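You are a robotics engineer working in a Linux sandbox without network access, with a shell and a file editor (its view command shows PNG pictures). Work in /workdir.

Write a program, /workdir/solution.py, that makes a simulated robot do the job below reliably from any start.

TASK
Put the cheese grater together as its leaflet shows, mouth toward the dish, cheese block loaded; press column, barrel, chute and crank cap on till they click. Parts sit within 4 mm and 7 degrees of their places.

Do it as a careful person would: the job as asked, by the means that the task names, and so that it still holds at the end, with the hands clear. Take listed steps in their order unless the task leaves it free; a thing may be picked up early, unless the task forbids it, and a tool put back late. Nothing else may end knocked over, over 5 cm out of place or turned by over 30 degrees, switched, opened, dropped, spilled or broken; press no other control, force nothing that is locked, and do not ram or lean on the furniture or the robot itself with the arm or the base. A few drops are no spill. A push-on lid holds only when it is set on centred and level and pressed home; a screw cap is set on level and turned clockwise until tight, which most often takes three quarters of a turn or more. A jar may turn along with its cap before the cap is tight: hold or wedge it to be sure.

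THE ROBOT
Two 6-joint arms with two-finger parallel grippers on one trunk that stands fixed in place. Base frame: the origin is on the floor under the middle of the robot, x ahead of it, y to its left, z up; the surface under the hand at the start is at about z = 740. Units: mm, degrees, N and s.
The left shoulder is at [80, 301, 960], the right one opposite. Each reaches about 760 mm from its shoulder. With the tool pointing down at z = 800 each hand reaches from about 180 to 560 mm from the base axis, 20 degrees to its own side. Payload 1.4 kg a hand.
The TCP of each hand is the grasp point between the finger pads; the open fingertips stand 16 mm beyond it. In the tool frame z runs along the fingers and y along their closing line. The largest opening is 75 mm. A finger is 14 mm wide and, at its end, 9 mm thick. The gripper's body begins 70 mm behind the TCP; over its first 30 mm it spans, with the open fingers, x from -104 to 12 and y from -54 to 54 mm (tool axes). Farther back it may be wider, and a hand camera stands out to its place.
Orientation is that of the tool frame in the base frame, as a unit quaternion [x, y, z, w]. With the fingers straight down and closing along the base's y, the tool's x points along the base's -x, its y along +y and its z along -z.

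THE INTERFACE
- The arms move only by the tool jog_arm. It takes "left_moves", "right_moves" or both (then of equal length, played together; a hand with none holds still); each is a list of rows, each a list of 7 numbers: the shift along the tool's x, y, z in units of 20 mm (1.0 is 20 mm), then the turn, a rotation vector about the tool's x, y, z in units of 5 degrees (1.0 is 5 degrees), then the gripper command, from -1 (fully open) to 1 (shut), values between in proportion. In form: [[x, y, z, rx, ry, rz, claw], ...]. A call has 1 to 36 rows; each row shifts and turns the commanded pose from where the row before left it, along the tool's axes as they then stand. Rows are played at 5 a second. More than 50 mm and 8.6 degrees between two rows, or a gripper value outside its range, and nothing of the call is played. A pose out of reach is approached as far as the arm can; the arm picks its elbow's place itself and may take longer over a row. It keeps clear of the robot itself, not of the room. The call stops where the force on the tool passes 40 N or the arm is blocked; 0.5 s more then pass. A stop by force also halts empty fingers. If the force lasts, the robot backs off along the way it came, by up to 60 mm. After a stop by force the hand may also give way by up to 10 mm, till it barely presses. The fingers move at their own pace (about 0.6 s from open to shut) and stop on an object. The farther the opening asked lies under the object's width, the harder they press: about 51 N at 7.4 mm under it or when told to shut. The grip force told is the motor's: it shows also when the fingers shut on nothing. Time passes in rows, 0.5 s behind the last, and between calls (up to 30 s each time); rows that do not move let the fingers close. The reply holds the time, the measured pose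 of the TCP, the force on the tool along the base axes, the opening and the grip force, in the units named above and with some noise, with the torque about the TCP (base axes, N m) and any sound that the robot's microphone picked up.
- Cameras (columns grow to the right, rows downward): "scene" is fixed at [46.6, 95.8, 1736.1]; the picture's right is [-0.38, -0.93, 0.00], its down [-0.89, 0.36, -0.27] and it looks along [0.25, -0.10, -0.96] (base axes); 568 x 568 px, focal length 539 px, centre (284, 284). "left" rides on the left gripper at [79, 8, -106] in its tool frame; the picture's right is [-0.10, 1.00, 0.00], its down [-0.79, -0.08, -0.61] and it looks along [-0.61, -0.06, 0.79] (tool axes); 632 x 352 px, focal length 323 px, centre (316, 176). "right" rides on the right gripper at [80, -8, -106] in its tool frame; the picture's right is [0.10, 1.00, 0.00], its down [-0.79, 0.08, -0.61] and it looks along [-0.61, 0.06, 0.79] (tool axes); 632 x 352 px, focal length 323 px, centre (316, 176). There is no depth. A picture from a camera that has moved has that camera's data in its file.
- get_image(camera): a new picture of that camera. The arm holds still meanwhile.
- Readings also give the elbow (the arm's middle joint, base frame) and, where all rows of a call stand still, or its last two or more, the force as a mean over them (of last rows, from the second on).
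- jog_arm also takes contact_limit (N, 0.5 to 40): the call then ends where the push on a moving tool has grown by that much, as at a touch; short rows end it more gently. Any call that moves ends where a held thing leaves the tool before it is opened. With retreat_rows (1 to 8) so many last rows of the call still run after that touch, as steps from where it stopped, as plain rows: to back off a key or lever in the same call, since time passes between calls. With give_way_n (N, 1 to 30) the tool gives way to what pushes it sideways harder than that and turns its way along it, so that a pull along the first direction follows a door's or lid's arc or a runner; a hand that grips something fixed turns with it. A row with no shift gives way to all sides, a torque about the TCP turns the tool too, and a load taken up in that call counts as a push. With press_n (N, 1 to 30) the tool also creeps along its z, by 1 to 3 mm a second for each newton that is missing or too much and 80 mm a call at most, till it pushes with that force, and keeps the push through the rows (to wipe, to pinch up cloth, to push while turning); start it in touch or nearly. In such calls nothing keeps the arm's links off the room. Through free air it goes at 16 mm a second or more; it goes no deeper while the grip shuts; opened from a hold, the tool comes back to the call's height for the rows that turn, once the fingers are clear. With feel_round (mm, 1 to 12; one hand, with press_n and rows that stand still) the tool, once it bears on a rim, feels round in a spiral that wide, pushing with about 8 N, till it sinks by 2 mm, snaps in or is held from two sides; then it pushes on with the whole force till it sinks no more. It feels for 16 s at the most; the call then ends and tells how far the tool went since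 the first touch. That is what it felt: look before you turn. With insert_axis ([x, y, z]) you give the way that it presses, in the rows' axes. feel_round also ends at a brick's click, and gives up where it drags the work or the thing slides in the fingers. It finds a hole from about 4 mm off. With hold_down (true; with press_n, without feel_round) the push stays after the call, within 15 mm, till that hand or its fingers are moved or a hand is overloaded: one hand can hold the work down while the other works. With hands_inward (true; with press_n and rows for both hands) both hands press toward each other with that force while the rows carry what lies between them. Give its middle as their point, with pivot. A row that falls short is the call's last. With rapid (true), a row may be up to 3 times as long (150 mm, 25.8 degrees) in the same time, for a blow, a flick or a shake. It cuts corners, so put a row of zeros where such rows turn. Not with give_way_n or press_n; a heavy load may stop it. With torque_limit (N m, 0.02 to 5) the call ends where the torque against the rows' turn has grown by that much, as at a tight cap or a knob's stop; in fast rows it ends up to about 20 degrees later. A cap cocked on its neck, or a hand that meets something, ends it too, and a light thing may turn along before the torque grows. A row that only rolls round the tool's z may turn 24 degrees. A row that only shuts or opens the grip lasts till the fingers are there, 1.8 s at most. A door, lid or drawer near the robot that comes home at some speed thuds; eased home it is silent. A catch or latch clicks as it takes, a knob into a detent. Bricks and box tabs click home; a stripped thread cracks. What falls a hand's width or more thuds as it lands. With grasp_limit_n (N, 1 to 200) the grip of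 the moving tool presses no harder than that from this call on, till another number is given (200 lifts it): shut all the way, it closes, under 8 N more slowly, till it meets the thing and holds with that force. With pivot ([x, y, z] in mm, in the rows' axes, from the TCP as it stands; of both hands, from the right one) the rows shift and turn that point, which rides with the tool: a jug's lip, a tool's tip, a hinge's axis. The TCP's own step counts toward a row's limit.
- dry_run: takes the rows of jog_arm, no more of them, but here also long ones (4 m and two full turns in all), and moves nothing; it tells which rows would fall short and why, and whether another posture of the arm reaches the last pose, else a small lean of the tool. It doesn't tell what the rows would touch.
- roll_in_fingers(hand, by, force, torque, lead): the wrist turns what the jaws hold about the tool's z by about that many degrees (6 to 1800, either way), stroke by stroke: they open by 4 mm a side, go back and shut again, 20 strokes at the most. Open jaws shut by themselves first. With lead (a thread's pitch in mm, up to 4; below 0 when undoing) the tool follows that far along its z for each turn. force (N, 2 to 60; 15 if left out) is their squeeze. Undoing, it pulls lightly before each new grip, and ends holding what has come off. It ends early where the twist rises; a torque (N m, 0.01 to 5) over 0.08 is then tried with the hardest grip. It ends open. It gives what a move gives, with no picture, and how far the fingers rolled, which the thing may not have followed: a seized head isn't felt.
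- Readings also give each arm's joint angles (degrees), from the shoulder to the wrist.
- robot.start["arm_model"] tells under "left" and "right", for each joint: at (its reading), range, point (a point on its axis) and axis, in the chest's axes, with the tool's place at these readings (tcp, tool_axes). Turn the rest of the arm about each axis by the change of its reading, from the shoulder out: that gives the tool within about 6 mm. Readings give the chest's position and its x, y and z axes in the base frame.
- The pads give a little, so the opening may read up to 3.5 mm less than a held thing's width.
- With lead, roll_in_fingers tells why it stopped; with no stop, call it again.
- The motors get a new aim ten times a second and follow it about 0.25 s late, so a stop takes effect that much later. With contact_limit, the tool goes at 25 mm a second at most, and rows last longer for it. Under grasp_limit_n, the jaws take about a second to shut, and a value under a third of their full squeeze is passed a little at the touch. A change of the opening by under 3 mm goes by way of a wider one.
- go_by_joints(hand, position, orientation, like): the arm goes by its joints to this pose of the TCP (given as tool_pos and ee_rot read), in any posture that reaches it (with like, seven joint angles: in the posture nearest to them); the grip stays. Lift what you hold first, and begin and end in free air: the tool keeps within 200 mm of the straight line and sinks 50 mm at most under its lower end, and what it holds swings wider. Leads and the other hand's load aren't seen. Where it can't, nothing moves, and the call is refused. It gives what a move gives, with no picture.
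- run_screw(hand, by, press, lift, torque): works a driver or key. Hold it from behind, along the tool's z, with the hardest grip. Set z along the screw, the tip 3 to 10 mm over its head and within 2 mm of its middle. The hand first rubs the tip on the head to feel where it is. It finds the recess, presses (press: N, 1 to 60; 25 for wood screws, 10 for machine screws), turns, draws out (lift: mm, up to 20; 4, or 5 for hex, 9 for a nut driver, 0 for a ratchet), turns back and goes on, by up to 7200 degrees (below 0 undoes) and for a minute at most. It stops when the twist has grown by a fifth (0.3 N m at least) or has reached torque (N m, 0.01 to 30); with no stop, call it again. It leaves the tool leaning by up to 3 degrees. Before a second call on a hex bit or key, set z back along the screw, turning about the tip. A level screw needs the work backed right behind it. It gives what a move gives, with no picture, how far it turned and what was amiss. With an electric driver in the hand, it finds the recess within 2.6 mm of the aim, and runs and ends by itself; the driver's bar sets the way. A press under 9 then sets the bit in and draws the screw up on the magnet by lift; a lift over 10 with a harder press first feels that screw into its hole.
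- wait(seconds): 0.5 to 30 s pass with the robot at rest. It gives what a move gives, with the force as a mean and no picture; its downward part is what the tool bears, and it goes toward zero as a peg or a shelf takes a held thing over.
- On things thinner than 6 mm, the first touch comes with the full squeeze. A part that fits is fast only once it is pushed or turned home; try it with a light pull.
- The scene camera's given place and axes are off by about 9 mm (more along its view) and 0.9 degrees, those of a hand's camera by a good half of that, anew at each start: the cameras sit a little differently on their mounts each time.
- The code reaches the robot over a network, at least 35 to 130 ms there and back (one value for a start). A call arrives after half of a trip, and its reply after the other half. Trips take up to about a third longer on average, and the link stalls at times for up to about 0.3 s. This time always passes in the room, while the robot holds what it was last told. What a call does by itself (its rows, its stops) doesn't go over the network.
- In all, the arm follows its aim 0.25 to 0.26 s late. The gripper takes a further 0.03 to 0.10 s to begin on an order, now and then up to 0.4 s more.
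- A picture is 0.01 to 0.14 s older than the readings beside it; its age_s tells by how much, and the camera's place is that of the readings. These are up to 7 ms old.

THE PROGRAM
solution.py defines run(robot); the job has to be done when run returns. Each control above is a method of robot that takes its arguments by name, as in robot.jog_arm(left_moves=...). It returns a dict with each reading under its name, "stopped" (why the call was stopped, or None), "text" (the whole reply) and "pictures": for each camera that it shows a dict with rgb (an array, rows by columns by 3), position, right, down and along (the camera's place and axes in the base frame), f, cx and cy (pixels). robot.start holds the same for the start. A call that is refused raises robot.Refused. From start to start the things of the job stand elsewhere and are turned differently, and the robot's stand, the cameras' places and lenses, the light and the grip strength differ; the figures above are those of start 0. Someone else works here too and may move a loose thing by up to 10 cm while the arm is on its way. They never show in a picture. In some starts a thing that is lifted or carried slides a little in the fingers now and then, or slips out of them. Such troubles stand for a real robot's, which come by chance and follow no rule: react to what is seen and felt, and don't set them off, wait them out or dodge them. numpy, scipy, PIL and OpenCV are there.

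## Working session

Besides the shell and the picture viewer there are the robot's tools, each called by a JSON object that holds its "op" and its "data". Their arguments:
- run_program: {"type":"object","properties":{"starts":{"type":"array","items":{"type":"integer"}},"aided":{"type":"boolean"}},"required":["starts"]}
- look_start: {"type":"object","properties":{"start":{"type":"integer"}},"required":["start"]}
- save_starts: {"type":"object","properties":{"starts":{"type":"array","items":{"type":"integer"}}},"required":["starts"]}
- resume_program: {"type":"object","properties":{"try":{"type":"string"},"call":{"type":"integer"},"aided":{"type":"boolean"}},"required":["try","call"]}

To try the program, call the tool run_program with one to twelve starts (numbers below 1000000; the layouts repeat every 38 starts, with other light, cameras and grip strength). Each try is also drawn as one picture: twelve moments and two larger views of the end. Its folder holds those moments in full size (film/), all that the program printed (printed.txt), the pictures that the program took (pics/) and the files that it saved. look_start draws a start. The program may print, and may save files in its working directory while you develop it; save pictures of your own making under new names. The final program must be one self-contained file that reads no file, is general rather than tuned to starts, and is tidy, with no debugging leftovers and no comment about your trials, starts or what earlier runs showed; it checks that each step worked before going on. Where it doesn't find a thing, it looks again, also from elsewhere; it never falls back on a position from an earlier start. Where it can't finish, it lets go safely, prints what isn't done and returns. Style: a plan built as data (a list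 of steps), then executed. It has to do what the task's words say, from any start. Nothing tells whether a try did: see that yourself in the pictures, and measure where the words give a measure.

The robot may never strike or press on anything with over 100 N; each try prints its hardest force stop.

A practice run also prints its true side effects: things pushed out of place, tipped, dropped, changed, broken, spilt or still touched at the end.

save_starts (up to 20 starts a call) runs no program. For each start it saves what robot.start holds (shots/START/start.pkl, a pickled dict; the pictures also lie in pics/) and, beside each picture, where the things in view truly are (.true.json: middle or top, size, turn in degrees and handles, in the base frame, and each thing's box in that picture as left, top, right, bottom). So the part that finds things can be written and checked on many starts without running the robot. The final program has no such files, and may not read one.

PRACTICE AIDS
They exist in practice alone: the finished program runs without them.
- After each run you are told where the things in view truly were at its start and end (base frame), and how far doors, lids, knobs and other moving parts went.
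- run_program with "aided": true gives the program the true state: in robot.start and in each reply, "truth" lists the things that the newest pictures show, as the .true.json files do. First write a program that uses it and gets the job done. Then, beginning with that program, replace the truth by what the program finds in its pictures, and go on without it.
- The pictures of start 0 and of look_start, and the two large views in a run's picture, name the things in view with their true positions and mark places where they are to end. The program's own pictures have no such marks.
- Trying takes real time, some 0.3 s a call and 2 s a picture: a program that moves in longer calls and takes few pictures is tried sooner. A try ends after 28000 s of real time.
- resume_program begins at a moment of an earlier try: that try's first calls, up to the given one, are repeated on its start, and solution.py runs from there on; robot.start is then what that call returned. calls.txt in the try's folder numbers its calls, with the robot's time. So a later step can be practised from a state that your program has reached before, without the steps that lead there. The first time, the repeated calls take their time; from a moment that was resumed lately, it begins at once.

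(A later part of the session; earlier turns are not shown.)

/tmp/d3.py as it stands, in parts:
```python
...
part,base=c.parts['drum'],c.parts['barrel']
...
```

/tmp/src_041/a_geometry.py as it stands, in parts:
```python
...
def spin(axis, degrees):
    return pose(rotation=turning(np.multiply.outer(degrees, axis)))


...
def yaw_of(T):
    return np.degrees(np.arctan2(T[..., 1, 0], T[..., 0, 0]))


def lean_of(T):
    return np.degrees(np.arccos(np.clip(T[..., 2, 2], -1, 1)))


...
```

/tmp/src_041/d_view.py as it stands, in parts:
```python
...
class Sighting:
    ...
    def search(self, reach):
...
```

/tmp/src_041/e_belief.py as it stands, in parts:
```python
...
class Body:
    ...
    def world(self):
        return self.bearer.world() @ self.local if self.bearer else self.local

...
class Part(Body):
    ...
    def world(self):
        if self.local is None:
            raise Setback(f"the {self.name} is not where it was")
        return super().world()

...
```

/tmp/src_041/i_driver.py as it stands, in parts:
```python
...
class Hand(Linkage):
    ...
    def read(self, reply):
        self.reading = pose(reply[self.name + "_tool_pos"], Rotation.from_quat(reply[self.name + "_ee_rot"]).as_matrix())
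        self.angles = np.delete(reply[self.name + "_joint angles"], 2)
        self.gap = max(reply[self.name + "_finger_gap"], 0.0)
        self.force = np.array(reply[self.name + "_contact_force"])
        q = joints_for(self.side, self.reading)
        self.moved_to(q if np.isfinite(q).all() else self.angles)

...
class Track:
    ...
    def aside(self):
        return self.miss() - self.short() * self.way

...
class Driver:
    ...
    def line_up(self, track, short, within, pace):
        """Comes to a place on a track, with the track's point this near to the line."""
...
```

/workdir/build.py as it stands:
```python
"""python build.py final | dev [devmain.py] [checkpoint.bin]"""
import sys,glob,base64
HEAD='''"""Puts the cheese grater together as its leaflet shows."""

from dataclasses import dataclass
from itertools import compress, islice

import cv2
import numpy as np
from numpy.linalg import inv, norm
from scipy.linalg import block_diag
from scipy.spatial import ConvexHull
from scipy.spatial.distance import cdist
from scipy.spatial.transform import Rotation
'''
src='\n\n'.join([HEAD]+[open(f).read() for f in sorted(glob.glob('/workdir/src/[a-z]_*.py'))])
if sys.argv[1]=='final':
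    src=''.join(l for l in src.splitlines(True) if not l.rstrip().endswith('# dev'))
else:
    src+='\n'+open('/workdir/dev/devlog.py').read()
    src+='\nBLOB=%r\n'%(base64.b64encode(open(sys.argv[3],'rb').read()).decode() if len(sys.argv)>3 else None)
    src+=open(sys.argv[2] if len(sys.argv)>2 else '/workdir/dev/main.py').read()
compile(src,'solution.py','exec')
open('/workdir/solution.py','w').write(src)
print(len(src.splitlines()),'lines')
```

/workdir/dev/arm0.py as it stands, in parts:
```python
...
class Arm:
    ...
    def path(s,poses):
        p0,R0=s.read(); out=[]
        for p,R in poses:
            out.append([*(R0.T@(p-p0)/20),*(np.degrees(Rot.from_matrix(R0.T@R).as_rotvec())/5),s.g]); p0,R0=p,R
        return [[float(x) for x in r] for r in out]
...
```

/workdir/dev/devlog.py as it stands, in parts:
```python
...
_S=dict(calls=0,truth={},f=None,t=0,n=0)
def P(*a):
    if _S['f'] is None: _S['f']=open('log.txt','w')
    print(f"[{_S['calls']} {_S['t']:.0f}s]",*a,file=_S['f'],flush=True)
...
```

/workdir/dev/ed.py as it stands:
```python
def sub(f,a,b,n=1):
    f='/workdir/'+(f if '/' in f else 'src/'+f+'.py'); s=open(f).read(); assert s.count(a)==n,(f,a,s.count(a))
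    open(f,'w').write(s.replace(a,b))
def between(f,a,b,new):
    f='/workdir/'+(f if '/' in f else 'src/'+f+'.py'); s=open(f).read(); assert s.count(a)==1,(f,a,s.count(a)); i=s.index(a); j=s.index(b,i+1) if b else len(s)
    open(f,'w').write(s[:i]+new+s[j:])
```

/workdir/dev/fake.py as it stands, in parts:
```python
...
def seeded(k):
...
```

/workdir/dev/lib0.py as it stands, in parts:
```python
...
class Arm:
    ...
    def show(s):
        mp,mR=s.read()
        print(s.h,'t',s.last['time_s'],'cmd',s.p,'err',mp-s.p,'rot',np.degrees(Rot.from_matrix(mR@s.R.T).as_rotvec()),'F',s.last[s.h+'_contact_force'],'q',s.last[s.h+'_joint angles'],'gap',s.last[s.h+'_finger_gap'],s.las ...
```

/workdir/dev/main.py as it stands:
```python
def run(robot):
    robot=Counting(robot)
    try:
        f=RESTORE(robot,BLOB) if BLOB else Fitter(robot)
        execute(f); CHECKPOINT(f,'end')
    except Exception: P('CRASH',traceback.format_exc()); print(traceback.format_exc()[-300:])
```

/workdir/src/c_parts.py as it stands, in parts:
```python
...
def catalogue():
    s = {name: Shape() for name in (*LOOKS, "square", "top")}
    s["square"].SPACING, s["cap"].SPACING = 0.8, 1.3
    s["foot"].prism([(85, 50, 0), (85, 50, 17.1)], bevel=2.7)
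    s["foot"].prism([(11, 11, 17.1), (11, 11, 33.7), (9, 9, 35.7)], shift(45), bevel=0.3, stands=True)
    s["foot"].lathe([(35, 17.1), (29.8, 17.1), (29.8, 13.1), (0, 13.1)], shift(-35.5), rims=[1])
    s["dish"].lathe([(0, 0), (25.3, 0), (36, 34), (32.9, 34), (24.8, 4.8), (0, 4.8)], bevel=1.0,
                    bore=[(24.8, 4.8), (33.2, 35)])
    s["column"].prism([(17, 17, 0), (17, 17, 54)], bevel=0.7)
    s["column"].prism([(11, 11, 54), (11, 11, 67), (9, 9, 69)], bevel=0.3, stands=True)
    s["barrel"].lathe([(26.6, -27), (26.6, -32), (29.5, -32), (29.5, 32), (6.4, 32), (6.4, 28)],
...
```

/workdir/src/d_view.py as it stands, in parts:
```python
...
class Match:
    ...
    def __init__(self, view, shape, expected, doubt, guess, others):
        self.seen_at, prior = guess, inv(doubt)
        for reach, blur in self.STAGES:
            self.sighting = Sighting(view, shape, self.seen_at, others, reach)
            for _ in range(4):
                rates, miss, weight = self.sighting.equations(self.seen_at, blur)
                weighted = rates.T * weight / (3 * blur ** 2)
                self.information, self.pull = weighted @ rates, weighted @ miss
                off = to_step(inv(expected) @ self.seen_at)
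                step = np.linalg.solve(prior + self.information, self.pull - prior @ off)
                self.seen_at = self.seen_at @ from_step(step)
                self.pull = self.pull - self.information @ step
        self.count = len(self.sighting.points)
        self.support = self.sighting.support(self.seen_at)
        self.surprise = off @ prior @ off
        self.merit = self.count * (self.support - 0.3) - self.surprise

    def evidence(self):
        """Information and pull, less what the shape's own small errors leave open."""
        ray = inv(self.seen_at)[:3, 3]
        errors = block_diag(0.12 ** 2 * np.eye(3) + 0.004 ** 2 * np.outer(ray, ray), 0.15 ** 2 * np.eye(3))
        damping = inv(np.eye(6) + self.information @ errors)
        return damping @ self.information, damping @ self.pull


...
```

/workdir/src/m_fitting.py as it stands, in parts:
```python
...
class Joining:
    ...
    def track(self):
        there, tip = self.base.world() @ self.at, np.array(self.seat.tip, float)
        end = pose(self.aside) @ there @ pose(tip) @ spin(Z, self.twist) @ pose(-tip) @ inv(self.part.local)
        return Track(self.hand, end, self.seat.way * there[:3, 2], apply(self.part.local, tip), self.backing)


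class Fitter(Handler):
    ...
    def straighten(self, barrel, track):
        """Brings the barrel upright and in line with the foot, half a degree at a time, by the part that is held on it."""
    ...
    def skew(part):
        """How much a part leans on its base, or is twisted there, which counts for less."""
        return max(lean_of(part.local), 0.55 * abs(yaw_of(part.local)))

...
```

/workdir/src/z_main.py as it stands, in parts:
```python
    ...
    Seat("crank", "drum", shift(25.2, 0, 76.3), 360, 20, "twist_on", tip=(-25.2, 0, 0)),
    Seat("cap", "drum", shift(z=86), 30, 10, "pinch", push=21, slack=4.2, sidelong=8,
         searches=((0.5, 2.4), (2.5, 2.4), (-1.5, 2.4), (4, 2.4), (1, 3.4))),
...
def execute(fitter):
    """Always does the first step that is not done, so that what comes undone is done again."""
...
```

View /workdir/view/a.png

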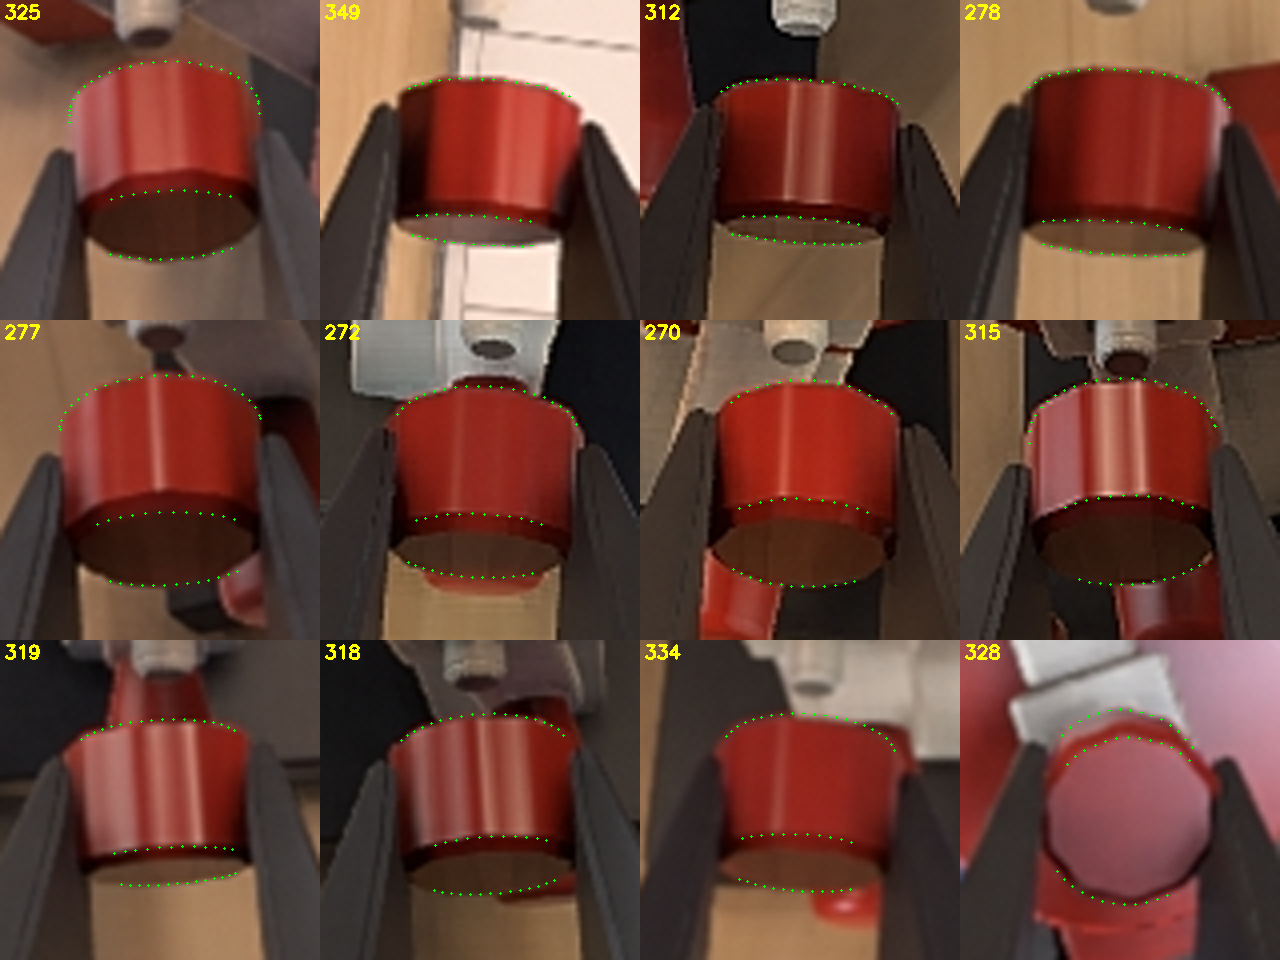

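```bash
cd /workdir && export OMP_NUM_THREADS=1 OPENBLAS_NUM_THREADS=1 && sed -n 1,22p src/b_shape.py && python - <<'E'
exec(open('/workdir/dev/ed.py').read())
import re
s=open('/workdir/src/b_shape.py').read(); m=re.search(r'    SPACING = .*\n',s); print(m[0])
E
grep -n 'def learn' -A32 src/e_belief.py
```

```text
# ---------------------------------------------------------------- shapes

class Shape:
    """A rigid thing as a camera sees it: solids that hide, and edges that show."""

    SPACING = 2.0

    def __init__(self):
        self.solids = []
        self.creases = []
        self.cones = []
        self.blocks = []

    def crease(self, points, tangents, normal_a, normal_b, bevel):
        """A rounded convex edge between two faces; with a bevel of 0, any sharp edge."""
        points = np.asarray(points, float)
        t, a, b = (np.broadcast_to(unit(v), points.shape) for v in (tangents, normal_a, normal_b))
        centres = points - bevel * (a + b) / (1 + np.sum(a * b, 1, keepdims=True))
        self.creases.append(np.c_[centres, t, a, b, np.full(len(points), bevel)])

    def line(self, p, q, normal_a, normal_b, bevel):
        length = norm(q - p)
    SPACING = 2.0

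42:    def learn(self, viewer, body, seen_at, information, pull=np.zeros(6)):
43-        change = np.zeros(len(self.cov))
44-        for _ in range(3):
45-            expected, rates = self.relation(viewer, body)
46-            link = self.cov @ rates.T
47-            gain = link @ inv(np.eye(6) + information @ rates @ link)
48-            step = gain @ (pull + information @ (to_step(inv(expected) @ seen_at) + rates @ change)) - change
49-            for member in self.members:
50-                member.nudge(step[member.slot])
51-            change += step
52-        self.cov -= gain @ information @ link.T
53-        self.cov = (self.cov + self.cov.T) / 2
54-
55-
56-class Body:
57-    """A thing with an uncertain pose: on the table, or borne by a hand or by another thing."""
58-
59-    def __init__(self, belief):
60-        self.belief, self.bearer, self.local = belief, None, None
61-        self.slot = belief.enrol(self, np.ones(6))
62-
63-    def put(self, bearer, local, doubt):
64-        self.bearer, self.local = bearer, local
65-        self.belief.forget(self.slot, doubt)
66-
67-    def world(self):
68-        return self.bearer.world() @ self.local if self.bearer else self.local
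69-
70-    def rates(self):
71-        rates = adjoint(inv(self.local)) @ self.bearer.rates() if self.bearer else np.zeros((6, len(self.belief.cov)))
72-        rates[:, self.slot] += np.eye(6)
73-        return rates
74-
```

```bash
cd /workdir && export OMP_NUM_THREADS=1 OPENBLAS_NUM_THREADS=1 && python - <<'E'
exec(open('/workdir/dev/ed.py').read())
sub('b_shape','''    """A rigid thing as a camera sees it: solids that hide, and edges that show."""

    SPACING = 2.0
''','''    """A rigid thing as a camera sees it: solids that hide, and edges that show.

    The edges are points `SPACING` apart; they tell its size, and so its distance, to within the share `SIZE_DOUBT`."""

    SPACING, SIZE_DOUBT = 2.0, 0.004
''')
sub('c_parts','''s["square"].SPACING, s["cap"].SPACING = 0.8, 1.3''','''s["square"].SPACING, s["cap"].SPACING, s["cap"].SIZE_DOUBT = 0.8, 1.3, 0.03''')
sub('d_view','''        self.seen_at, prior = guess, inv(doubt)
''','''        self.shape, self.seen_at, prior = shape, guess, inv(doubt)
''')
sub('d_view','0.004 ** 2 * np.outer(ray, ray)','self.shape.SIZE_DOUBT ** 2 * np.outer(ray, ray)')
sub('z_main','sidelong=8','sidelong=6')
E
python build.py dev && cat > /tmp/tw.py <<'E'
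import sys,os
sys.path.insert(0,'/workdir/dev')
import fake
from fake import *
for k in map(int,sys.argv[1:]):
    f=seeded(k); t=time.time(); solution._S['calls']=0; solution.P('=====',k)
    d2=f.drive
    def d3(j,track):
        if j.seat.part=='chute':
            b=j.base; b.local=b.local@spin(Z,4.6)@spin(X,0.7); track=j.track(); f.line_up(track,0,0.5,3); y0=yaw_of(j.part.world())-yaw_of(f.parts['foot'].world()); l0=lean_of(j.part.world())
            print('skew',round(f.skew(b),2),end=' '); f.straighten(b,track)
            print('chute yaw',round(y0,1),'->',round(yaw_of(j.part.world())-yaw_of(f.parts['foot'].world()),1),'lean',round(l0,1),'->',round(lean_of(j.part.world()),1),'off',track.aside().round(1),(j.track().aside()).round(1),end=' ')
        return d2(j,track)
    f.drive=d3
    execute(f); print(k,'calls',solution._S['calls'],'secs',round(time.time()-t),flush=True)
E
(FK=a timeout 400 python /tmp/tw.py 4 10 21 > /tmp/a.txt 2>&1 & FK=b timeout 400 python /tmp/tw.py 0 7 20 > /tmp/b.txt 2>&1; wait); cat /tmp/a.txt /tmp/b.txt; cd /tmp/c0 && python /tmp/bias.py 040_start325
```

```text
2763 lines
skew 2.53 chute yaw 4.5 -> 0.0 lean 0.7 -> 0.9 off [2.4 3.5 0. ] [2.1 3.3 0. ] the grater is put together
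4 calls 460 secs 35
skew 2.53 chute yaw 184.7 -> 180.0 lean 0.8 -> 1.3 off [2.2 4.7 0. ] [1.7 4.7 0. ] the grater is put together
10 calls 445 secs 94
skew 2.53 chute yaw -175.3 -> -180.0 lean 0.6 -> 1.7 off [ 1.9  5.9 -0. ] [2.5 6.1 0. ] the grater is put together
21 calls 514 secs 49
skew 2.53 chute yaw 184.4 -> 180.2 lean 0.9 -> 0.8 off [2.2 2.1 0. ] [1.9 2.1 0. ] the grater is put together
0 calls 444 secs 32
skew 2.53 chute yaw 4.7 -> 0.4 lean 0.8 -> 0.9 off [ 3.7 -1.   0. ] [ 3.3 -1.   0. ] the grater is put together
7 calls 464 secs 51
skew 2.53 chute yaw 184.6 -> 180.2 lean 0.9 -> 0.5 off [ 1.5 -0.8  0. ] [ 1.2 -0.9  0. ] the grater is put together
20 calls 520 secs 79
040_start325 63  0.0>-2.1±1.5  -2.2>-4.3±1.5  -3.3>-4.5±1.6  -1.5>-4.9±1.5 []
```

```bash
cd /workdir && python build.py final && python dev/lint.py; grep -n 'LOG\|_tr(\|# dev\|DEBUG\|DOUBT(\|CHECKPOINT\|traceback\|open(\|truth\|pickle' solution.py; diff /tmp/solution_041.py solution.py; cp solution.py /tmp/solution_042.py; rm -rf /tmp/src_042; cp -r src /tmp/src_042
```

```text
2630 lines
unused globals ['run']
stored only set()
unused local hides {'_eye'}
long [1022, 1195, 1580, 1854]
152c152
<     """A rigid thing as a camera sees it: solids that hide, and edges that show."""
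---
>     """A rigid thing as a camera sees it: solids that hide, and edges that show.
154c154,156
<     SPACING = 2.0
---
>     The edges are points `SPACING` apart; they tell its size, and so its distance, to within the share `SIZE_DOUBT`."""
> 
>     SPACING, SIZE_DOUBT = 2.0, 0.004
327c329
<     s["square"].SPACING, s["cap"].SPACING = 0.8, 1.3
---
>     s["square"].SPACING, s["cap"].SPACING, s["cap"].SIZE_DOUBT = 0.8, 1.3, 0.03
591c593
<         self.seen_at, prior = guess, inv(doubt)
---
>         self.shape, self.seen_at, prior = shape, guess, inv(doubt)
610c612
<         errors = block_diag(0.12 ** 2 * np.eye(3) + 0.004 ** 2 * np.outer(ray, ray), 0.15 ** 2 * np.eye(3))
---
>         errors = block_diag(0.12 ** 2 * np.eye(3) + self.shape.SIZE_DOUBT ** 2 * np.outer(ray, ray), 0.15 ** 2 * np.eye(3))
2284,2289c2286,2291
<         """Brings a leaning barrel upright, half a degree at a time, by the part that is held on it."""
<         leaning, lean, pops = barrel.world(), lean_of(barrel.local), self.pops
<         barrel.local = pose(barrel.local[:3, 3]) @ spin(Z, yaw_of(barrel.local))
<         self.belief.forget(barrel.slot, spread(0.5, 0.5, 1, lean / 2, lean / 2, 0.5), 1.0)
<         step = leaning @ from_step(to_step(inv(leaning) @ barrel.world()) * 0.5 / lean) @ inv(leaning)
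<         for _ in range(int(2 * lean - 0.3)):
---
>         """Brings the barrel upright and in line with the foot, half a degree at a time, by the part that is held on it."""
>         crooked, turn, pops = barrel.world(), to_step(barrel.local)[3:], self.pops
>         barrel.local = pose(barrel.local[:3, 3])
>         self.belief.forget(barrel.slot, spread(0.5, 0.5, 1, *(0.3 + np.abs(turn) / 2)), 1.0)
>         step = crooked @ spin(unit(turn), -0.5) @ inv(crooked)
>         for _ in range(int(2 * norm(turn) - 0.3)):
2295c2297
<         """Presses the part home, and then firmly upright."""
---
>         """Presses the part home, and then firmly straight."""
2298c2300
<         if joining.base.name == "barrel" and lean_of(joining.base.local) > 1.2:
---
>         if joining.base.name == "barrel" and self.skew(joining.base) > 1.2:
2304a2307,2311
>     @staticmethod
>     def skew(part):
>         """How much a part leans on its base, or is twisted there, which counts for less."""
>         return max(lean_of(part.local), 0.55 * abs(yaw_of(part.local)))
> 
2306c2313
<         return lean_of(self.parts[seat.base].local) < 2
---
>         return self.skew(self.parts[seat.base]) < 2
2510c2517,2518
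<     its first figure, and feels round as far as its second."""
---
>     its first figure, and feels round as far as its second. A small part's distance from the camera is hard to tell, so a
>     grasp in which it is seen from the side costs `sidelong`."""
2524a2533
>     sidelong: float = 0
2538,2539c2547,2549
<         """For each variant and grasp: for being turned, for a seat out of the camera's sight, and for pushing askew."""
<         ahead = apply(inv(grasps), self.tip + 15 * self.way * Z) - (80, 0, -106)
---
>         """For each variant and grasp: for being turned, for a poor sight of the seat, and for pushing askew."""
>         eye = np.array([80, 0, -106])
>         ahead = apply(inv(grasps), self.tip + 15 * self.way * Z) - eye
2540a2551
>         sight = 0.5 * blind + self.sidelong * np.interp(unit(apply(grasps, eye))[:, 2], (0.6, 0.92), (1, 0))
2542c2553
<         return 0.6 * np.abs(grid(np.arange(0, 360, self.period), self.play)[:, 1:]) + 0.5 * blind + 0.002 * self.push * askew
---
>         return 0.6 * np.abs(grid(np.arange(0, 360, self.period), self.play)[:, 1:]) + sight + 0.002 * self.push * askew
2554c2565
<     Seat("cap", "drum", shift(z=86), 30, 10, "pinch", push=21, slack=4.2,
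---
>     Seat("cap", "drum", shift(z=86), 30, 10, "pinch", push=21, slack=4.2, sidelong=6,
2581c2592
<     Step("press the grater upright", Fitter.press_again, Fitter.stands_straight, (SEATS[6],), tries=2, helps=True),
---
>     Step("press the grater straight", Fitter.press_again, Fitter.stands_straight, (SEATS[6],), tries=2, helps=True),
```

{"op": "run_program", "data": {"starts": [392,393,394,395,396,397,398,399,400,401,402,403], "aided": false}}

```text
start 392: the program ran to its end; ended at 1325 s after 981 calls; force stops 0; side effects: none; picture: runs/042_start392/film.png
truly, at the start (base frame, mm): grater foot middle [396.0, 67.0, 758.0], turned -99.0 degrees; cheese dish middle [566.0, 80.0, 757.0], turned 87.0 degrees; grater drum middle [506.0, -10.0, 788.0], turned -5.0 degrees; grater crank middle [587.0, 236.0, 759.0], turned 21.0 degrees; cheese block middle [440.0, -108.0, 758.0], turned -35.0 degrees; cheese pusher middle [604.0, -11.0, 771.0], turned -132.0 degrees; grater column middle [386.0, 305.0, 774.0], turned 166.0 degrees; grater barrel middle [489.0, 300.0, 783.0], turned 42.0 degrees; crank cap middle [402.0, 226.0, 747.0], turned 75.0 degrees; feed chute middle [597.0, -115.0, 761.0], turned 115.0 degrees; cast iron pot middle [435.0, -485.0, 778.0], turned -90.0 degrees; mill hopper middle [465.0, -280.0, 770.0], turned 0.0 degrees; sieve disc middle [400.0, -665.0, 751.0], turned 90.0 degrees; cross bar middle [630.0, -460.0, 751.0], turned -180.0 degrees; mill paddle middle [535.0, -670.0, 786.0], turned 120.0 degrees
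truly, at the end (base frame, mm): grater foot middle [396.0, 67.0, 758.0], turned -99.0 degrees; cheese dish middle [402.0, 101.0, 770.0], turned 74.0 degrees; grater drum middle [389.0, 20.0, 860.0], turned -8.0 degrees; grater crank middle [385.0, -26.0, 835.0], turned 6.0 degrees; cheese pusher middle [391.0, 23.0, 952.0], turned -100.0 degrees; grater column middle [389.0, 22.0, 793.0], turned 81.0 degrees; grater barrel middle [390.0, 26.0, 856.0], turned -99.0 degrees; crank cap middle [383.0, -26.0, 861.0], turned -9.0 degrees; feed chute middle [390.0, 22.0, 914.0], turned -100.0 degrees; mill hopper middle [465.0, -280.0, 770.0], turned 0.0 degrees; cast iron pot middle [435.0, -485.0, 778.0], turned -90.0 degrees
setback: the barrel is not seen where it was
the grater is put together

start 393: the program ran to its end; ended at 1218 s after 948 calls; force stops 0; side effects: none; picture: runs/042_start393/film.png
truly, at the start (base frame, mm): grater foot middle [355.0, 120.0, 758.0], turned -90.0 degrees; cheese dish middle [530.0, 139.0, 757.0], turned 165.0 degrees; grater drum middle [450.0, 427.0, 788.0], turned 70.0 degrees; grater crank middle [493.0, 48.0, 759.0], turned -28.0 degrees; cheese block middle [294.0, -79.0, 758.0], turned 98.0 degrees; cheese pusher middle [440.0, 133.0, 771.0], turned 84.0 degrees; grater column middle [582.0, 225.0, 774.0], turned 20.0 degrees; grater barrel middle [462.0, 269.0, 783.0], turned -171.0 degrees; crank cap middle [426.0, -30.0, 747.0], turned 95.0 degrees; feed chute middle [361.0, -64.0, 761.0], turned -76.0 degrees; mill hopper middle [415.0, -230.0, 770.0], turned 0.0 degrees; cheese grater leaflet middle [750.0, 200.0, 873.0], turned -89.0 degrees
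truly, at the end (base frame, mm): grater foot middle [355.0, 120.0, 758.0], turned -90.0 degrees; cheese dish middle [356.0, 156.0, 770.0], turned 108.0 degrees; grater crank middle [358.0, 27.0, 834.0], turned 17.0 degrees; cheese pusher middle [357.0, 74.0, 952.0], turned 91.0 degrees; grater column middle [355.0, 75.0, 793.0], turned -91.0 degrees; grater barrel middle [355.0, 79.0, 856.0], turned -90.0 degrees; crank cap middle [355.0, 26.0, 860.0], turned -1.0 degrees; feed chute middle [355.0, 74.0, 914.0], turned -89.0 degrees; mill hopper middle [415.0, -230.0, 770.0], turned 0.0 degrees; cast iron pot middle [385.0, -435.0, 778.0], turned -90.0 degrees
setback: a joint of the grater has popped open
the grater is put together

start 394: the program ran to its end; ended at 1747 s after 1246 calls; force stops 0; side effects: none; picture: runs/042_start394/film.png
truly, at the start (base frame, mm): grater foot middle [382.0, 127.0, 758.0], turned 83.0 degrees; cheese dish middle [644.0, 133.0, 757.0], turned -146.0 degrees; grater drum middle [611.0, 288.0, 788.0], turned 91.0 degrees; grater crank middle [371.0, -23.0, 759.0], turned -164.0 degrees; cheese block middle [427.0, 254.0, 758.0], turned 94.0 degrees; cheese pusher middle [605.0, 17.0, 771.0], turned 60.0 degrees; grater column middle [539.0, 56.0, 774.0], turned -84.0 degrees; grater barrel middle [555.0, 375.0, 783.0], turned -2.0 degrees; crank cap middle [557.0, 108.0, 747.0], turned 131.0 degrees; feed chute middle [546.0, 191.0, 761.0], turned -78.0 degrees; cast iron pot middle [435.0, -385.0, 778.0], turned -90.0 degrees; sieve disc middle [400.0, -565.0, 751.0], turned 90.0 degrees; mill hopper middle [465.0, -180.0, 770.0], turned 0.0 degrees; cross bar middle [630.0, -360.0, 751.0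], turned -180.0 degrees; mill crank middle [635.0, -541.0, 760.0], turned -90.0 degrees
truly, at the end (base frame, mm): grater foot middle [382.0, 127.0, 758.0], turned 83.0 degrees; cheese dish middle [377.0, 90.0, 770.0], turned 92.0 degrees; grater drum middle [388.0, 173.0, 860.0], turned 173.0 degrees; grater crank middle [397.0, 218.0, 834.0], turned -23.0 degrees; cheese pusher middle [389.0, 172.0, 952.0], turned 84.0 degrees; grater column middle [388.0, 172.0, 793.0], turned 173.0 degrees; grater barrel middle [387.0, 168.0, 856.0], turned 83.0 degrees; crank cap middle [394.0, 219.0, 860.0], turned -8.0 degrees; feed chute middle [388.0, 173.0, 914.0], turned -96.0 degrees; cast iron pot middle [435.0, -385.0, 778.0], turned -90.0 degrees; mill hopper middle [465.0, -180.0, 770.0], turned 0.0 degrees
setback: a move was stopped: stopped in row 3 (right hand): the held thing left the tool; the commanded pose is now the measured one
setback: the cap did not click
setback: the chute slipped from the fingers
setback: a move was stopped: stopped in row 1 (left hand): the held thing left the tool; the commanded pose is now the measured one
the grater is put together

start 395: the program ran to its end; ended at 1632 s after 1263 calls; force stops 0; side effects: none; picture: runs/042_start395/film.png
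truly, at the start (base frame, mm): grater foot middle [326.0, 96.0, 758.0], turned 83.0 degrees; cheese dish middle [449.0, 289.0, 757.0], turned 55.0 degrees; grater drum middle [570.0, 232.0, 788.0], turned -178.0 degrees; grater crank middle [544.0, 110.0, 759.0], turned 159.0 degrees; cheese block middle [521.0, 5.0, 758.0], turned -30.0 degrees; cheese pusher middle [445.0, -112.0, 771.0], turned -91.0 degrees; grater column middle [439.0, 42.0, 774.0], turned 41.0 degrees; grater barrel middle [574.0, 320.0, 783.0], turned 77.0 degrees; crank cap middle [453.0, 182.0, 747.0], turned 29.0 degrees; feed chute middle [318.0, -92.0, 761.0], turned 134.0 degrees; mill hopper middle [415.0, -230.0, 770.0], turned 0.0 degrees
truly, at the end (base frame, mm): grater foot middle [326.0, 96.0, 758.0], turned 83.0 degrees; cheese dish middle [325.0, 59.0, 773.0], turned -54.0 degrees; grater drum middle [332.0, 141.0, 861.0], turned -173.0 degrees; grater crank middle [339.0, 187.0, 835.0], turned -43.0 degrees; cheese pusher middle [335.0, 139.0, 952.0], turned -97.0 degrees; grater barrel middle [332.0, 137.0, 856.0], turned 84.0 degrees; crank cap middle [338.0, 187.0, 861.0], turned -9.0 degrees; feed chute middle [333.0, 140.0, 914.0], turned -97.0 degrees; mill hopper middle [415.0, -230.0, 770.0], turned 0.0 degrees; cast iron pot middle [385.0, -435.0, 778.0], turned -90.0 degrees
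setback: the cap did not click
the grater is put together

start 396: the program ran to its end; ended at 1655 s after 1221 calls; force stops 0; side effects: none; picture: runs/042_start396/film.png
truly, at the start (base frame, mm): grater foot middle [491.0, 142.0, 758.0], turned 180.0 degrees; cheese dish middle [462.0, -83.0, 757.0], turned -47.0 degrees; grater drum middle [557.0, 290.0, 788.0], turned 94.0 degrees; grater crank middle [675.0, -12.0, 759.0], turned 102.0 degrees; cheese block middle [624.0, -101.0, 758.0], turned 95.0 degrees; cheese pusher middle [457.0, 15.0, 771.0], turned -173.0 degrees; grater column middle [527.0, 362.0, 774.0], turned -17.0 degrees; grater barrel middle [457.0, 255.0, 783.0], turned -160.0 degrees; crank cap middle [369.0, 87.0, 747.0], turned 100.0 degrees; feed chute middle [344.0, -67.0, 761.0], turned -91.0 degrees; cast iron pot middle [435.0, -485.0, 778.0], turned -90.0 degrees; mill hopper middle [465.0, -280.0, 770.0], turned 0.0 degrees; sieve disc middle [400.0, -665.0, 751.0], turned 90.0 degrees; cross bar middle [630.0, -460.0, 751.0], turned -180.0 degrees; mill paddle middle [535.0, -670.0, 786.0], turned 120.0 degrees
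truly, at the end (base frame, mm): grater foot middle [478.0, 154.0, 758.0], turned -121.0 degrees; cheese dish middle [497.0, 184.0, 770.0], turned -11.0 degrees; grater drum middle [454.0, 113.0, 860.0], turned -31.0 degrees; grater crank middle [430.0, 73.0, 834.0], turned 85.0 degrees; cheese pusher middle [454.0, 116.0, 952.0], turned 58.0 degrees; grater column middle [455.0, 115.0, 793.0], turned -30.0 degrees; grater barrel middle [457.0, 119.0, 856.0], turned -121.0 degrees; crank cap middle [430.0, 73.0, 860.0], turned -31.0 degrees; feed chute middle [455.0, 115.0, 914.0], turned -122.0 degrees; mill hopper middle [465.0, -280.0, 770.0], turned 0.0 degrees; cast iron pot middle [435.0, -485.0, 778.0], turned -90.0 degrees
setback: the drum has slid in the fingers
the grater is put together

start 397: the program ran to its end; ended at 1345 s after 1021 calls; force stops 0; side effects: none; picture: runs/042_start397/film.png
truly, at the start (base frame, mm): grater foot middle [414.0, 147.0, 758.0], turned 100.0 degrees; cheese dish middle [354.0, 346.0, 757.0], turned 36.0 degrees; grater drum middle [591.0, 90.0, 788.0], turned 173.0 degrees; grater crank middle [588.0, -31.0, 759.0], turned -42.0 degrees; cheese block middle [496.0, -113.0, 758.0], turned 171.0 degrees; cheese pusher middle [320.0, -95.0, 771.0], turned 80.0 degrees; grater column middle [301.0, 161.0, 774.0], turned 80.0 degrees; grater barrel middle [486.0, 313.0, 783.0], turned -46.0 degrees; crank cap middle [402.0, -90.0, 747.0], turned 178.0 degrees; feed chute middle [502.0, -32.0, 761.0], turned -150.0 degrees; cast iron pot middle [385.0, -485.0, 778.0], turned -90.0 degrees; mill hopper middle [415.0, -280.0, 770.0], turned 0.0 degrees; sieve disc middle [350.0, -665.0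, 751.0], turned 90.0 degrees; cross bar middle [580.0, -460.0, 751.0], turned -180.0 degrees; mill paddle middle [485.0, -670.0, 786.0], turned 120.0 degrees; mill crank middle [585.0, -641.0, 760.0], turned -90.0 degrees
truly, at the end (base frame, mm): grater foot middle [412.0, 111.0, 758.0], turned 114.0 degrees; cheese dish middle [428.0, 78.0, 770.0], turned -81.0 degrees; grater drum middle [393.0, 155.0, 860.0], turned 28.0 degrees; grater crank middle [377.0, 198.0, 835.0], turned 10.0 degrees; cheese pusher middle [395.0, 152.0, 952.0], turned 113.0 degrees; grater column middle [394.0, 152.0, 793.0], turned 114.0 degrees; grater barrel middle [395.0, 149.0, 856.0], turned 114.0 degrees; crank cap middle [374.0, 197.0, 861.0], turned 24.0 degrees; feed chute middle [394.0, 152.0, 914.0], turned 113.0 degrees; mill hopper middle [415.0, -280.0, 770.0], turned 0.0 degrees; cast iron pot middle [385.0, -485.0, 778.0], turned -90.0 degrees
the grater is put together

start 398: the program ran to its end; ended at 1018 s after 778 calls; force stops 0; side effects: none; picture: runs/042_start398/film.png
truly, at the start (base frame, mm): grater foot middle [338.0, 70.0, 758.0], turned 75.0 degrees; cheese dish middle [522.0, 36.0, 757.0], turned -57.0 degrees; grater drum middle [523.0, 180.0, 788.0], turned 54.0 degrees; grater crank middle [457.0, -117.0, 759.0], turned 173.0 degrees; cheese block middle [598.0, 227.0, 758.0], turned 142.0 degrees; cheese pusher middle [597.0, -130.0, 771.0], turned 37.0 degrees; grater column middle [578.0, 299.0, 774.0], turned 74.0 degrees; grater barrel middle [400.0, 289.0, 783.0], turned -72.0 degrees; crank cap middle [310.0, -65.0, 747.0], turned 158.0 degrees; feed chute middle [372.0, -150.0, 761.0], turned -1.0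 degrees; cast iron pot middle [385.0, -485.0, 778.0], turned -90.0 degrees; mill hopper middle [415.0, -280.0, 770.0], turned 0.0 degrees; sieve disc middle [350.0, -665.0, 751.0], turned 90.0 degrees; cross bar middle [580.0, -460.0, 751.0], turned -180.0 degrees; mill paddle middle [485.0, -670.0, 786.0], turned 120.0 degrees; mill crank middle [585.0, -641.0, 760.0], turned -90.0 degrees
truly, at the end (base frame, mm): grater foot middle [338.0, 71.0, 758.0], turned 75.0 degrees; cheese dish middle [328.0, 36.0, 770.0], turned 161.0 degrees; grater drum middle [351.0, 117.0, 860.0], turned -10.0 degrees; grater crank middle [364.0, 161.0, 834.0], turned -76.0 degrees; cheese pusher middle [351.0, 115.0, 952.0], turned 75.0 degrees; grater column middle [350.0, 114.0, 793.0], turned 75.0 degrees; grater barrel middle [349.0, 110.0, 856.0], turned 74.0 degrees; crank cap middle [364.0, 162.0, 860.0], turned -16.0 degrees; feed chute middle [350.0, 114.0, 914.0], turned 74.0 degrees; mill hopper middle [415.0, -280.0, 770.0], turned 0.0 degrees; cast iron pot middle [385.0, -485.0, 778.0], turned -90.0 degrees
the grater is put together

start 399: the program ran to its end; ended at 1082 s after 785 calls; force stops 0; side effects: g column on the floor; picture: runs/042_start399/film.png
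truly, at the start (base frame, mm): grater foot middle [421.0, 177.0, 758.0], turned -20.0 degrees; cheese dish middle [629.0, 60.0, 757.0], turned -114.0 degrees; grater drum middle [652.0, 178.0, 788.0], turned -75.0 degrees; grater crank middle [593.0, -100.0, 759.0], turned 164.0 degrees; cheese block middle [387.0, -165.0, 758.0], turned -144.0 degrees; cheese pusher middle [388.0, -105.0, 771.0], turned 155.0 degrees; grater column middle [424.0, 327.0, 774.0], turned -109.0 degrees; grater barrel middle [544.0, 326.0, 783.0], turned -125.0 degrees; crank cap middle [505.0, 10.0, 747.0], turned -110.0 degrees; feed chute middle [444.0, -29.0, 761.0], turned 72.0 degrees; mill hopper middle [465.0, -280.0, 770.0], turned 0.0 degrees
truly, at the end (base frame, mm): grater foot middle [418.0, 167.0, 758.0], turned -65.0 degrees; cheese dish middle [404.0, 200.0, 770.0], turned -118.0 degrees; grater drum middle [652.0, 178.0, 788.0], turned -75.0 degrees; grater crank middle [593.0, -100.0, 759.0], turned 164.0 degrees; cheese block middle [387.0, -165.0, 758.0], turned -144.0 degrees; cheese pusher middle [388.0, -105.0, 771.0], turned 155.0 degrees; grater barrel middle [544.0, 326.0, 783.0], turned -125.0 degrees; crank cap middle [505.0, 10.0, 747.0], turned -110.0 degrees; feed chute middle [444.0, -29.0, 761.0], turned 72.0 degrees; mill hopper middle [465.0, -280.0, 770.0], turned 0.0 degrees; cast iron pot middle [435.0, -485.0, 778.0], turned -90.0 degrees
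setback: the left hand met something
setback: the left hand met something
setback: something is in the way of the column
setback: the left hand does not reach there
setback: the left hand does not reach there
setback: the left hand does not reach there
setback: the column is not seen where it was
setback: the left hand does not reach there
setback: the left hand does not reach there
setback: the left hand does not reach there
setback: the left hand does not reach there
setback: the column is not seen where it was
setback: the left hand does not reach there
setback: the left hand does not reach there
setback: the left hand does not reach there
setback: the left hand does not reach there
setback: no way was found to take the column
setback: the left hand does not reach there
setback: the left hand does not reach there
setback: the left hand does not reach there
setback: the left hand does not reach there
setback: no way was found to take the column
setback: the left hand does not reach there
setback: the left hand does not reach there
setback: the left hand does not reach there
setback: the left hand does not reach there
setback: the right hand does not reach there
setback: the left hand does not reach there
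setback: the left hand does not reach there
setback: the left hand does not reach there
setback: the left hand does not reach there
setback: no way was found to take the column
setback: the left hand does not reach there
setback: the left hand does not reach there
setback: the left hand does not reach there
setback: the left hand does not reach there
setback: no way was found to take the column
setback: not found: column
setback: no way was found to take the column
setback: no way was found to take the column
setback: no way was found to take the column
setback: no way was found to take the column
setback: no way was found to take the column
setback: no way was found to take the column
setback: no way was found to take the column
not done: put the column in its place; put the barrel in its place; put the drum in its place; put the crank in its place; put the cap in its place; put the chute in its place; put the cheese in its place; put the pusher in its place

start 400: the program ran to its end; ended at 1670 s after 1217 calls; force stops 0; side effects: none; picture: runs/042_start400/film.png
truly, at the start (base frame, mm): grater foot middle [371.0, 138.0, 758.0], turned -79.0 degrees; cheese dish middle [352.0, 336.0, 757.0], turned 157.0 degrees; grater drum middle [499.0, 163.0, 788.0], turned 40.0 degrees; grater crank middle [541.0, 368.0, 759.0], turned -79.0 degrees; cheese block middle [469.0, -66.0, 758.0], turned 56.0 degrees; cheese pusher middle [572.0, -84.0, 771.0], turned 11.0 degrees; grater column middle [497.0, 75.0, 774.0], turned 122.0 degrees; grater barrel middle [597.0, 203.0, 783.0], turned 118.0 degrees; crank cap middle [410.0, 4.0, 747.0], turned -105.0 degrees; feed chute middle [326.0, -88.0, 761.0], turned 10.0 degrees; mill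 hopper middle [415.0, -230.0, 770.0], turned 0.0 degrees; cast iron pot middle [385.0, -435.0, 778.0], turned -90.0 degrees
truly, at the end (base frame, mm): grater foot middle [371.0, 137.0, 758.0], turned -79.0 degrees; cheese dish middle [365.0, 172.0, 770.0], turned 95.0 degrees; grater drum middle [380.0, 91.0, 860.0], turned 11.0 degrees; grater crank middle [386.0, 45.0, 835.0], turned 176.0 degrees; cheese pusher middle [378.0, 94.0, 952.0], turned 100.0 degrees; grater column middle [379.0, 93.0, 793.0], turned 101.0 degrees; grater barrel middle [379.0, 97.0, 856.0], turned -78.0 degrees; crank cap middle [389.0, 46.0, 861.0], turned -174.0 degrees; feed chute middle [379.0, 93.0, 914.0], turned 100.0 degrees; mill hopper middle [415.0, -230.0, 770.0], turned 0.0 degrees; cast iron pot middle [385.0, -435.0, 778.0], turned -90.0 degrees
setback: the dish is not seen where it was
setback: something is in the way of the pusher
the grater is put together

start 401: the program ran to its end; ended at 1129 s after 866 calls; force stops 0; side effects: none; picture: runs/042_start401/film.png
truly, at the start (base frame, mm): grater foot middle [396.0, 35.0, 758.0], turned 102.0 degrees; cheese dish middle [304.0, 268.0, 757.0], turned 85.0 degrees; grater drum middle [577.0, 229.0, 788.0], turned 13.0 degrees; grater crank middle [591.0, 114.0, 759.0], turned 161.0 degrees; cheese block middle [326.0, -146.0, 758.0], turned 99.0 degrees; cheese pusher middle [503.0, 44.0, 771.0], turned 177.0 degrees; grater column middle [502.0, 177.0, 774.0], turned -177.0 degrees; grater barrel middle [405.0, 326.0, 783.0], turned -58.0 degrees; crank cap middle [475.0, -144.0, 747.0], turned -63.0 degrees; feed chute middle [600.0, -82.0, 761.0], turned -158.0 degrees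; mill hopper middle [415.0, -280.0, 770.0], turned 0.0 degrees; cast iron pot middle [385.0, -485.0, 778.0], turned -90.0 degrees
truly, at the end (base frame, mm): grater foot middle [396.0, 35.0, 758.0], turned 102.0 degrees; cheese dish middle [404.0, -1.0, 770.0], turned -57.0 degrees; grater drum middle [387.0, 82.0, 860.0], turned 172.0 degrees; grater crank middle [376.0, 127.0, 835.0], turned -112.0 degrees; cheese pusher middle [388.0, 79.0, 952.0], turned -78.0 degrees; grater column middle [387.0, 79.0, 793.0], turned -78.0 degrees; grater barrel middle [388.0, 75.0, 856.0], turned 102.0 degrees; feed chute middle [387.0, 79.0, 914.0], turned -78.0 degrees; mill hopper middle [415.0, -280.0, 770.0], turned 0.0 degrees; cast iron pot middle [385.0, -485.0, 778.0], turned -90.0 degrees
the grater is put together

start 402: the program ran to its end; ended at 1225 s after 945 calls; force stops 0; side effects: none; picture: runs/042_start402/film.png
truly, at the start (base frame, mm): grater foot middle [309.0, 225.0, 758.0], turned 98.0 degrees; cheese dish middle [431.0, 205.0, 757.0], turned -111.0 degrees; grater drum middle [548.0, 178.0, 788.0], turned 16.0 degrees; grater crank middle [461.0, 95.0, 759.0], turned 48.0 degrees; cheese block middle [335.0, -116.0, 758.0], turned 139.0 degrees; cheese pusher middle [549.0, -97.0, 771.0], turned 59.0 degrees; grater column middle [370.0, 363.0, 774.0], turned -52.0 degrees; grater barrel middle [480.0, 371.0, 783.0], turned -167.0 degrees; crank cap middle [457.0, -30.0, 747.0], turned -115.0 degrees; feed chute middle [349.0, -41.0, 761.0], turned 11.0 degrees; cast iron pot middle [335.0, -435.0, 778.0], turned -90.0 degrees; mill hopper middle [365.0, -230.0, 770.0], turned 0.0 degrees; cross bar middle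 [530.0, -410.0, 751.0], turned -180.0 degrees; sieve disc middle [300.0, -615.0, 751.0], turned 90.0 degrees; mill paddle middle [435.0, -620.0, 786.0], turned 120.0 degrees; mill crank middle [535.0, -591.0, 760.0], turned -90.0 degrees
truly, at the end (base frame, mm): grater foot middle [317.0, 105.0, 758.0], turned 98.0 degrees; cheese dish middle [322.0, 69.0, 770.0], turned -145.0 degrees; grater drum middle [311.0, 151.0, 860.0], turned -171.0 degrees; grater crank middle [307.0, 197.0, 835.0], turned -7.0 degrees; cheese pusher middle [313.0, 151.0, 952.0], turned 98.0 degrees; grater column middle [311.0, 150.0, 793.0], turned -170.0 degrees; grater barrel middle [312.0, 146.0, 856.0], turned 99.0 degrees; crank cap middle [304.0, 197.0, 861.0], turned 9.0 degrees; feed chute middle [311.0, 150.0, 914.0], turned -82.0 degrees; mill hopper middle [365.0, -230.0, 770.0], turned 0.0 degrees; cast iron pot middle [335.0, -435.0, 778.0], turned -90.0 degrees; cross bar middle [530.0, -410.0, 751.0], turned -180.0 degrees
setback: a joint of the grater has popped open
the grater is put together

start 403: the program ran to its end; ended at 1529 s after 1140 calls; force stops 0; side effects: none; picture: runs/042_start403/film.png
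truly, at the start (base frame, mm): grater foot middle [340.0, 85.0, 758.0], turned -95.0 degrees; cheese dish middle [454.0, 162.0, 757.0], turned 85.0 degrees; grater drum middle [521.0, 398.0, 788.0], turned 66.0 degrees; grater crank middle [321.0, 298.0, 759.0], turned -140.0 degrees; cheese block middle [502.0, -50.0, 758.0], turned -102.0 degrees; cheese pusher middle [578.0, 46.0, 771.0], turned -101.0 degrees; grater column middle [300.0, 398.0, 774.0], turned -142.0 degrees; grater barrel middle [432.0, 298.0, 783.0], turned -90.0 degrees; crank cap middle [446.0, 88.0, 747.0], turned -165.0 degrees; feed chute middle [350.0, -57.0, 761.0], turned 13.0 degrees; cast iron pot middle [385.0, -435.0, 778.0], turned -90.0 degrees; mill hopper middle [415.0, -230.0, 770.0], turned 0.0 degrees; sieve disc middle [350.0, -615.0, 751.0], turned 90.0 degrees; cross bar middle [580.0, -410.0, 751.0], turned -180.0 degrees; mill paddle middle [485.0, -620.0, 786.0], turned 120.0 degrees; mill crank middle [585.0, -591.0, 760.0], turned -90.0 degrees
truly, at the end (base frame, mm): grater foot middle [340.0, 85.0, 758.0], turned -95.0 degrees; cheese dish middle [345.0, 120.0, 770.0], turned -11.0 degrees; grater drum middle [336.0, 37.0, 860.0], turned -129.0 degrees; grater crank middle [331.0, -9.0, 834.0], turned 88.0 degrees; cheese pusher middle [335.0, 40.0, 952.0], turned -95.0 degrees; grater column middle [336.0, 40.0, 793.0], turned 175.0 degrees; grater barrel middle [336.0, 44.0, 856.0], turned -95.0 degrees; crank cap middle [331.0, -9.0, 861.0], turned -5.0 degrees; feed chute middle [336.0, 40.0, 914.0], turned 85.0 degrees; mill hopper middle [415.0, -230.0, 770.0], turned 0.0 degrees; cast iron pot middle [385.0, -435.0, 778.0], turned -90.0 degrees
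setback: the chute is not seen where it was
the grater is put together
```

```bash
cd /workdir; ls runs | tail -14; ls runs/042_start395 runs/042_start399; cat runs/042_start395/printed.txt | head -60; echo ------; cat runs/042_start399/printed.txt | head -80
```

```text
041_start390
041_start391
042_start392
042_start393
042_start394
042_start395
042_start396
042_start397
042_start398
042_start399
042_start400
042_start401
042_start402
042_start403
runs/042_start395:
calls.txt
film
film.png
pics
printed.txt
solution.py

runs/042_start399:
calls.txt
film
film.png
pics
printed.txt
solution.py
setback: the cap did not click
the grater is put together
------
setback: the left hand met something
setback: the left hand met something
setback: something is in the way of the column
setback: the left hand does not reach there
setback: the left hand does not reach there
setback: the left hand does not reach there
setback: the column is not seen where it was
setback: the left hand does not reach there
setback: the left hand does not reach there
setback: the left hand does not reach there
setback: the left hand does not reach there
setback: the column is not seen where it was
setback: the left hand does not reach there
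setback: the left hand does not reach there
setback: the left hand does not reach there
setback: the left hand does not reach there
setback: no way was found to take the column
setback: the left hand does not reach there
setback: the left hand does not reach there
setback: the left hand does not reach there
setback: the left hand does not reach there
setback: no way was found to take the column
setback: the left hand does not reach there
setback: the left hand does not reach there
setback: the left hand does not reach there
setback: the left hand does not reach there
setback: the right hand does not reach there
setback: the left hand does not reach there
setback: the left hand does not reach there
setback: the left hand does not reach there
setback: the left hand does not reach there
setback: no way was found to take the column
setback: the left hand does not reach there
setback: the left hand does not reach there
setback: the left hand does not reach there
setback: the left hand does not reach there
setback: no way was found to take the column
setback: not found: column
setback: no way was found to take the column
setback: no way was found to take the column
setback: no way was found to take the column
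setback: no way was found to take the column
setback: no way was found to take the column
setback: no way was found to take the column
setback: no way was found to take the column
not done: put the column in its place; put the barrel in its place; put the drum in its place; put the crank in its place; put the cap in its place; put the chute in its place; put the cheese in its place; put the pusher in its place
```

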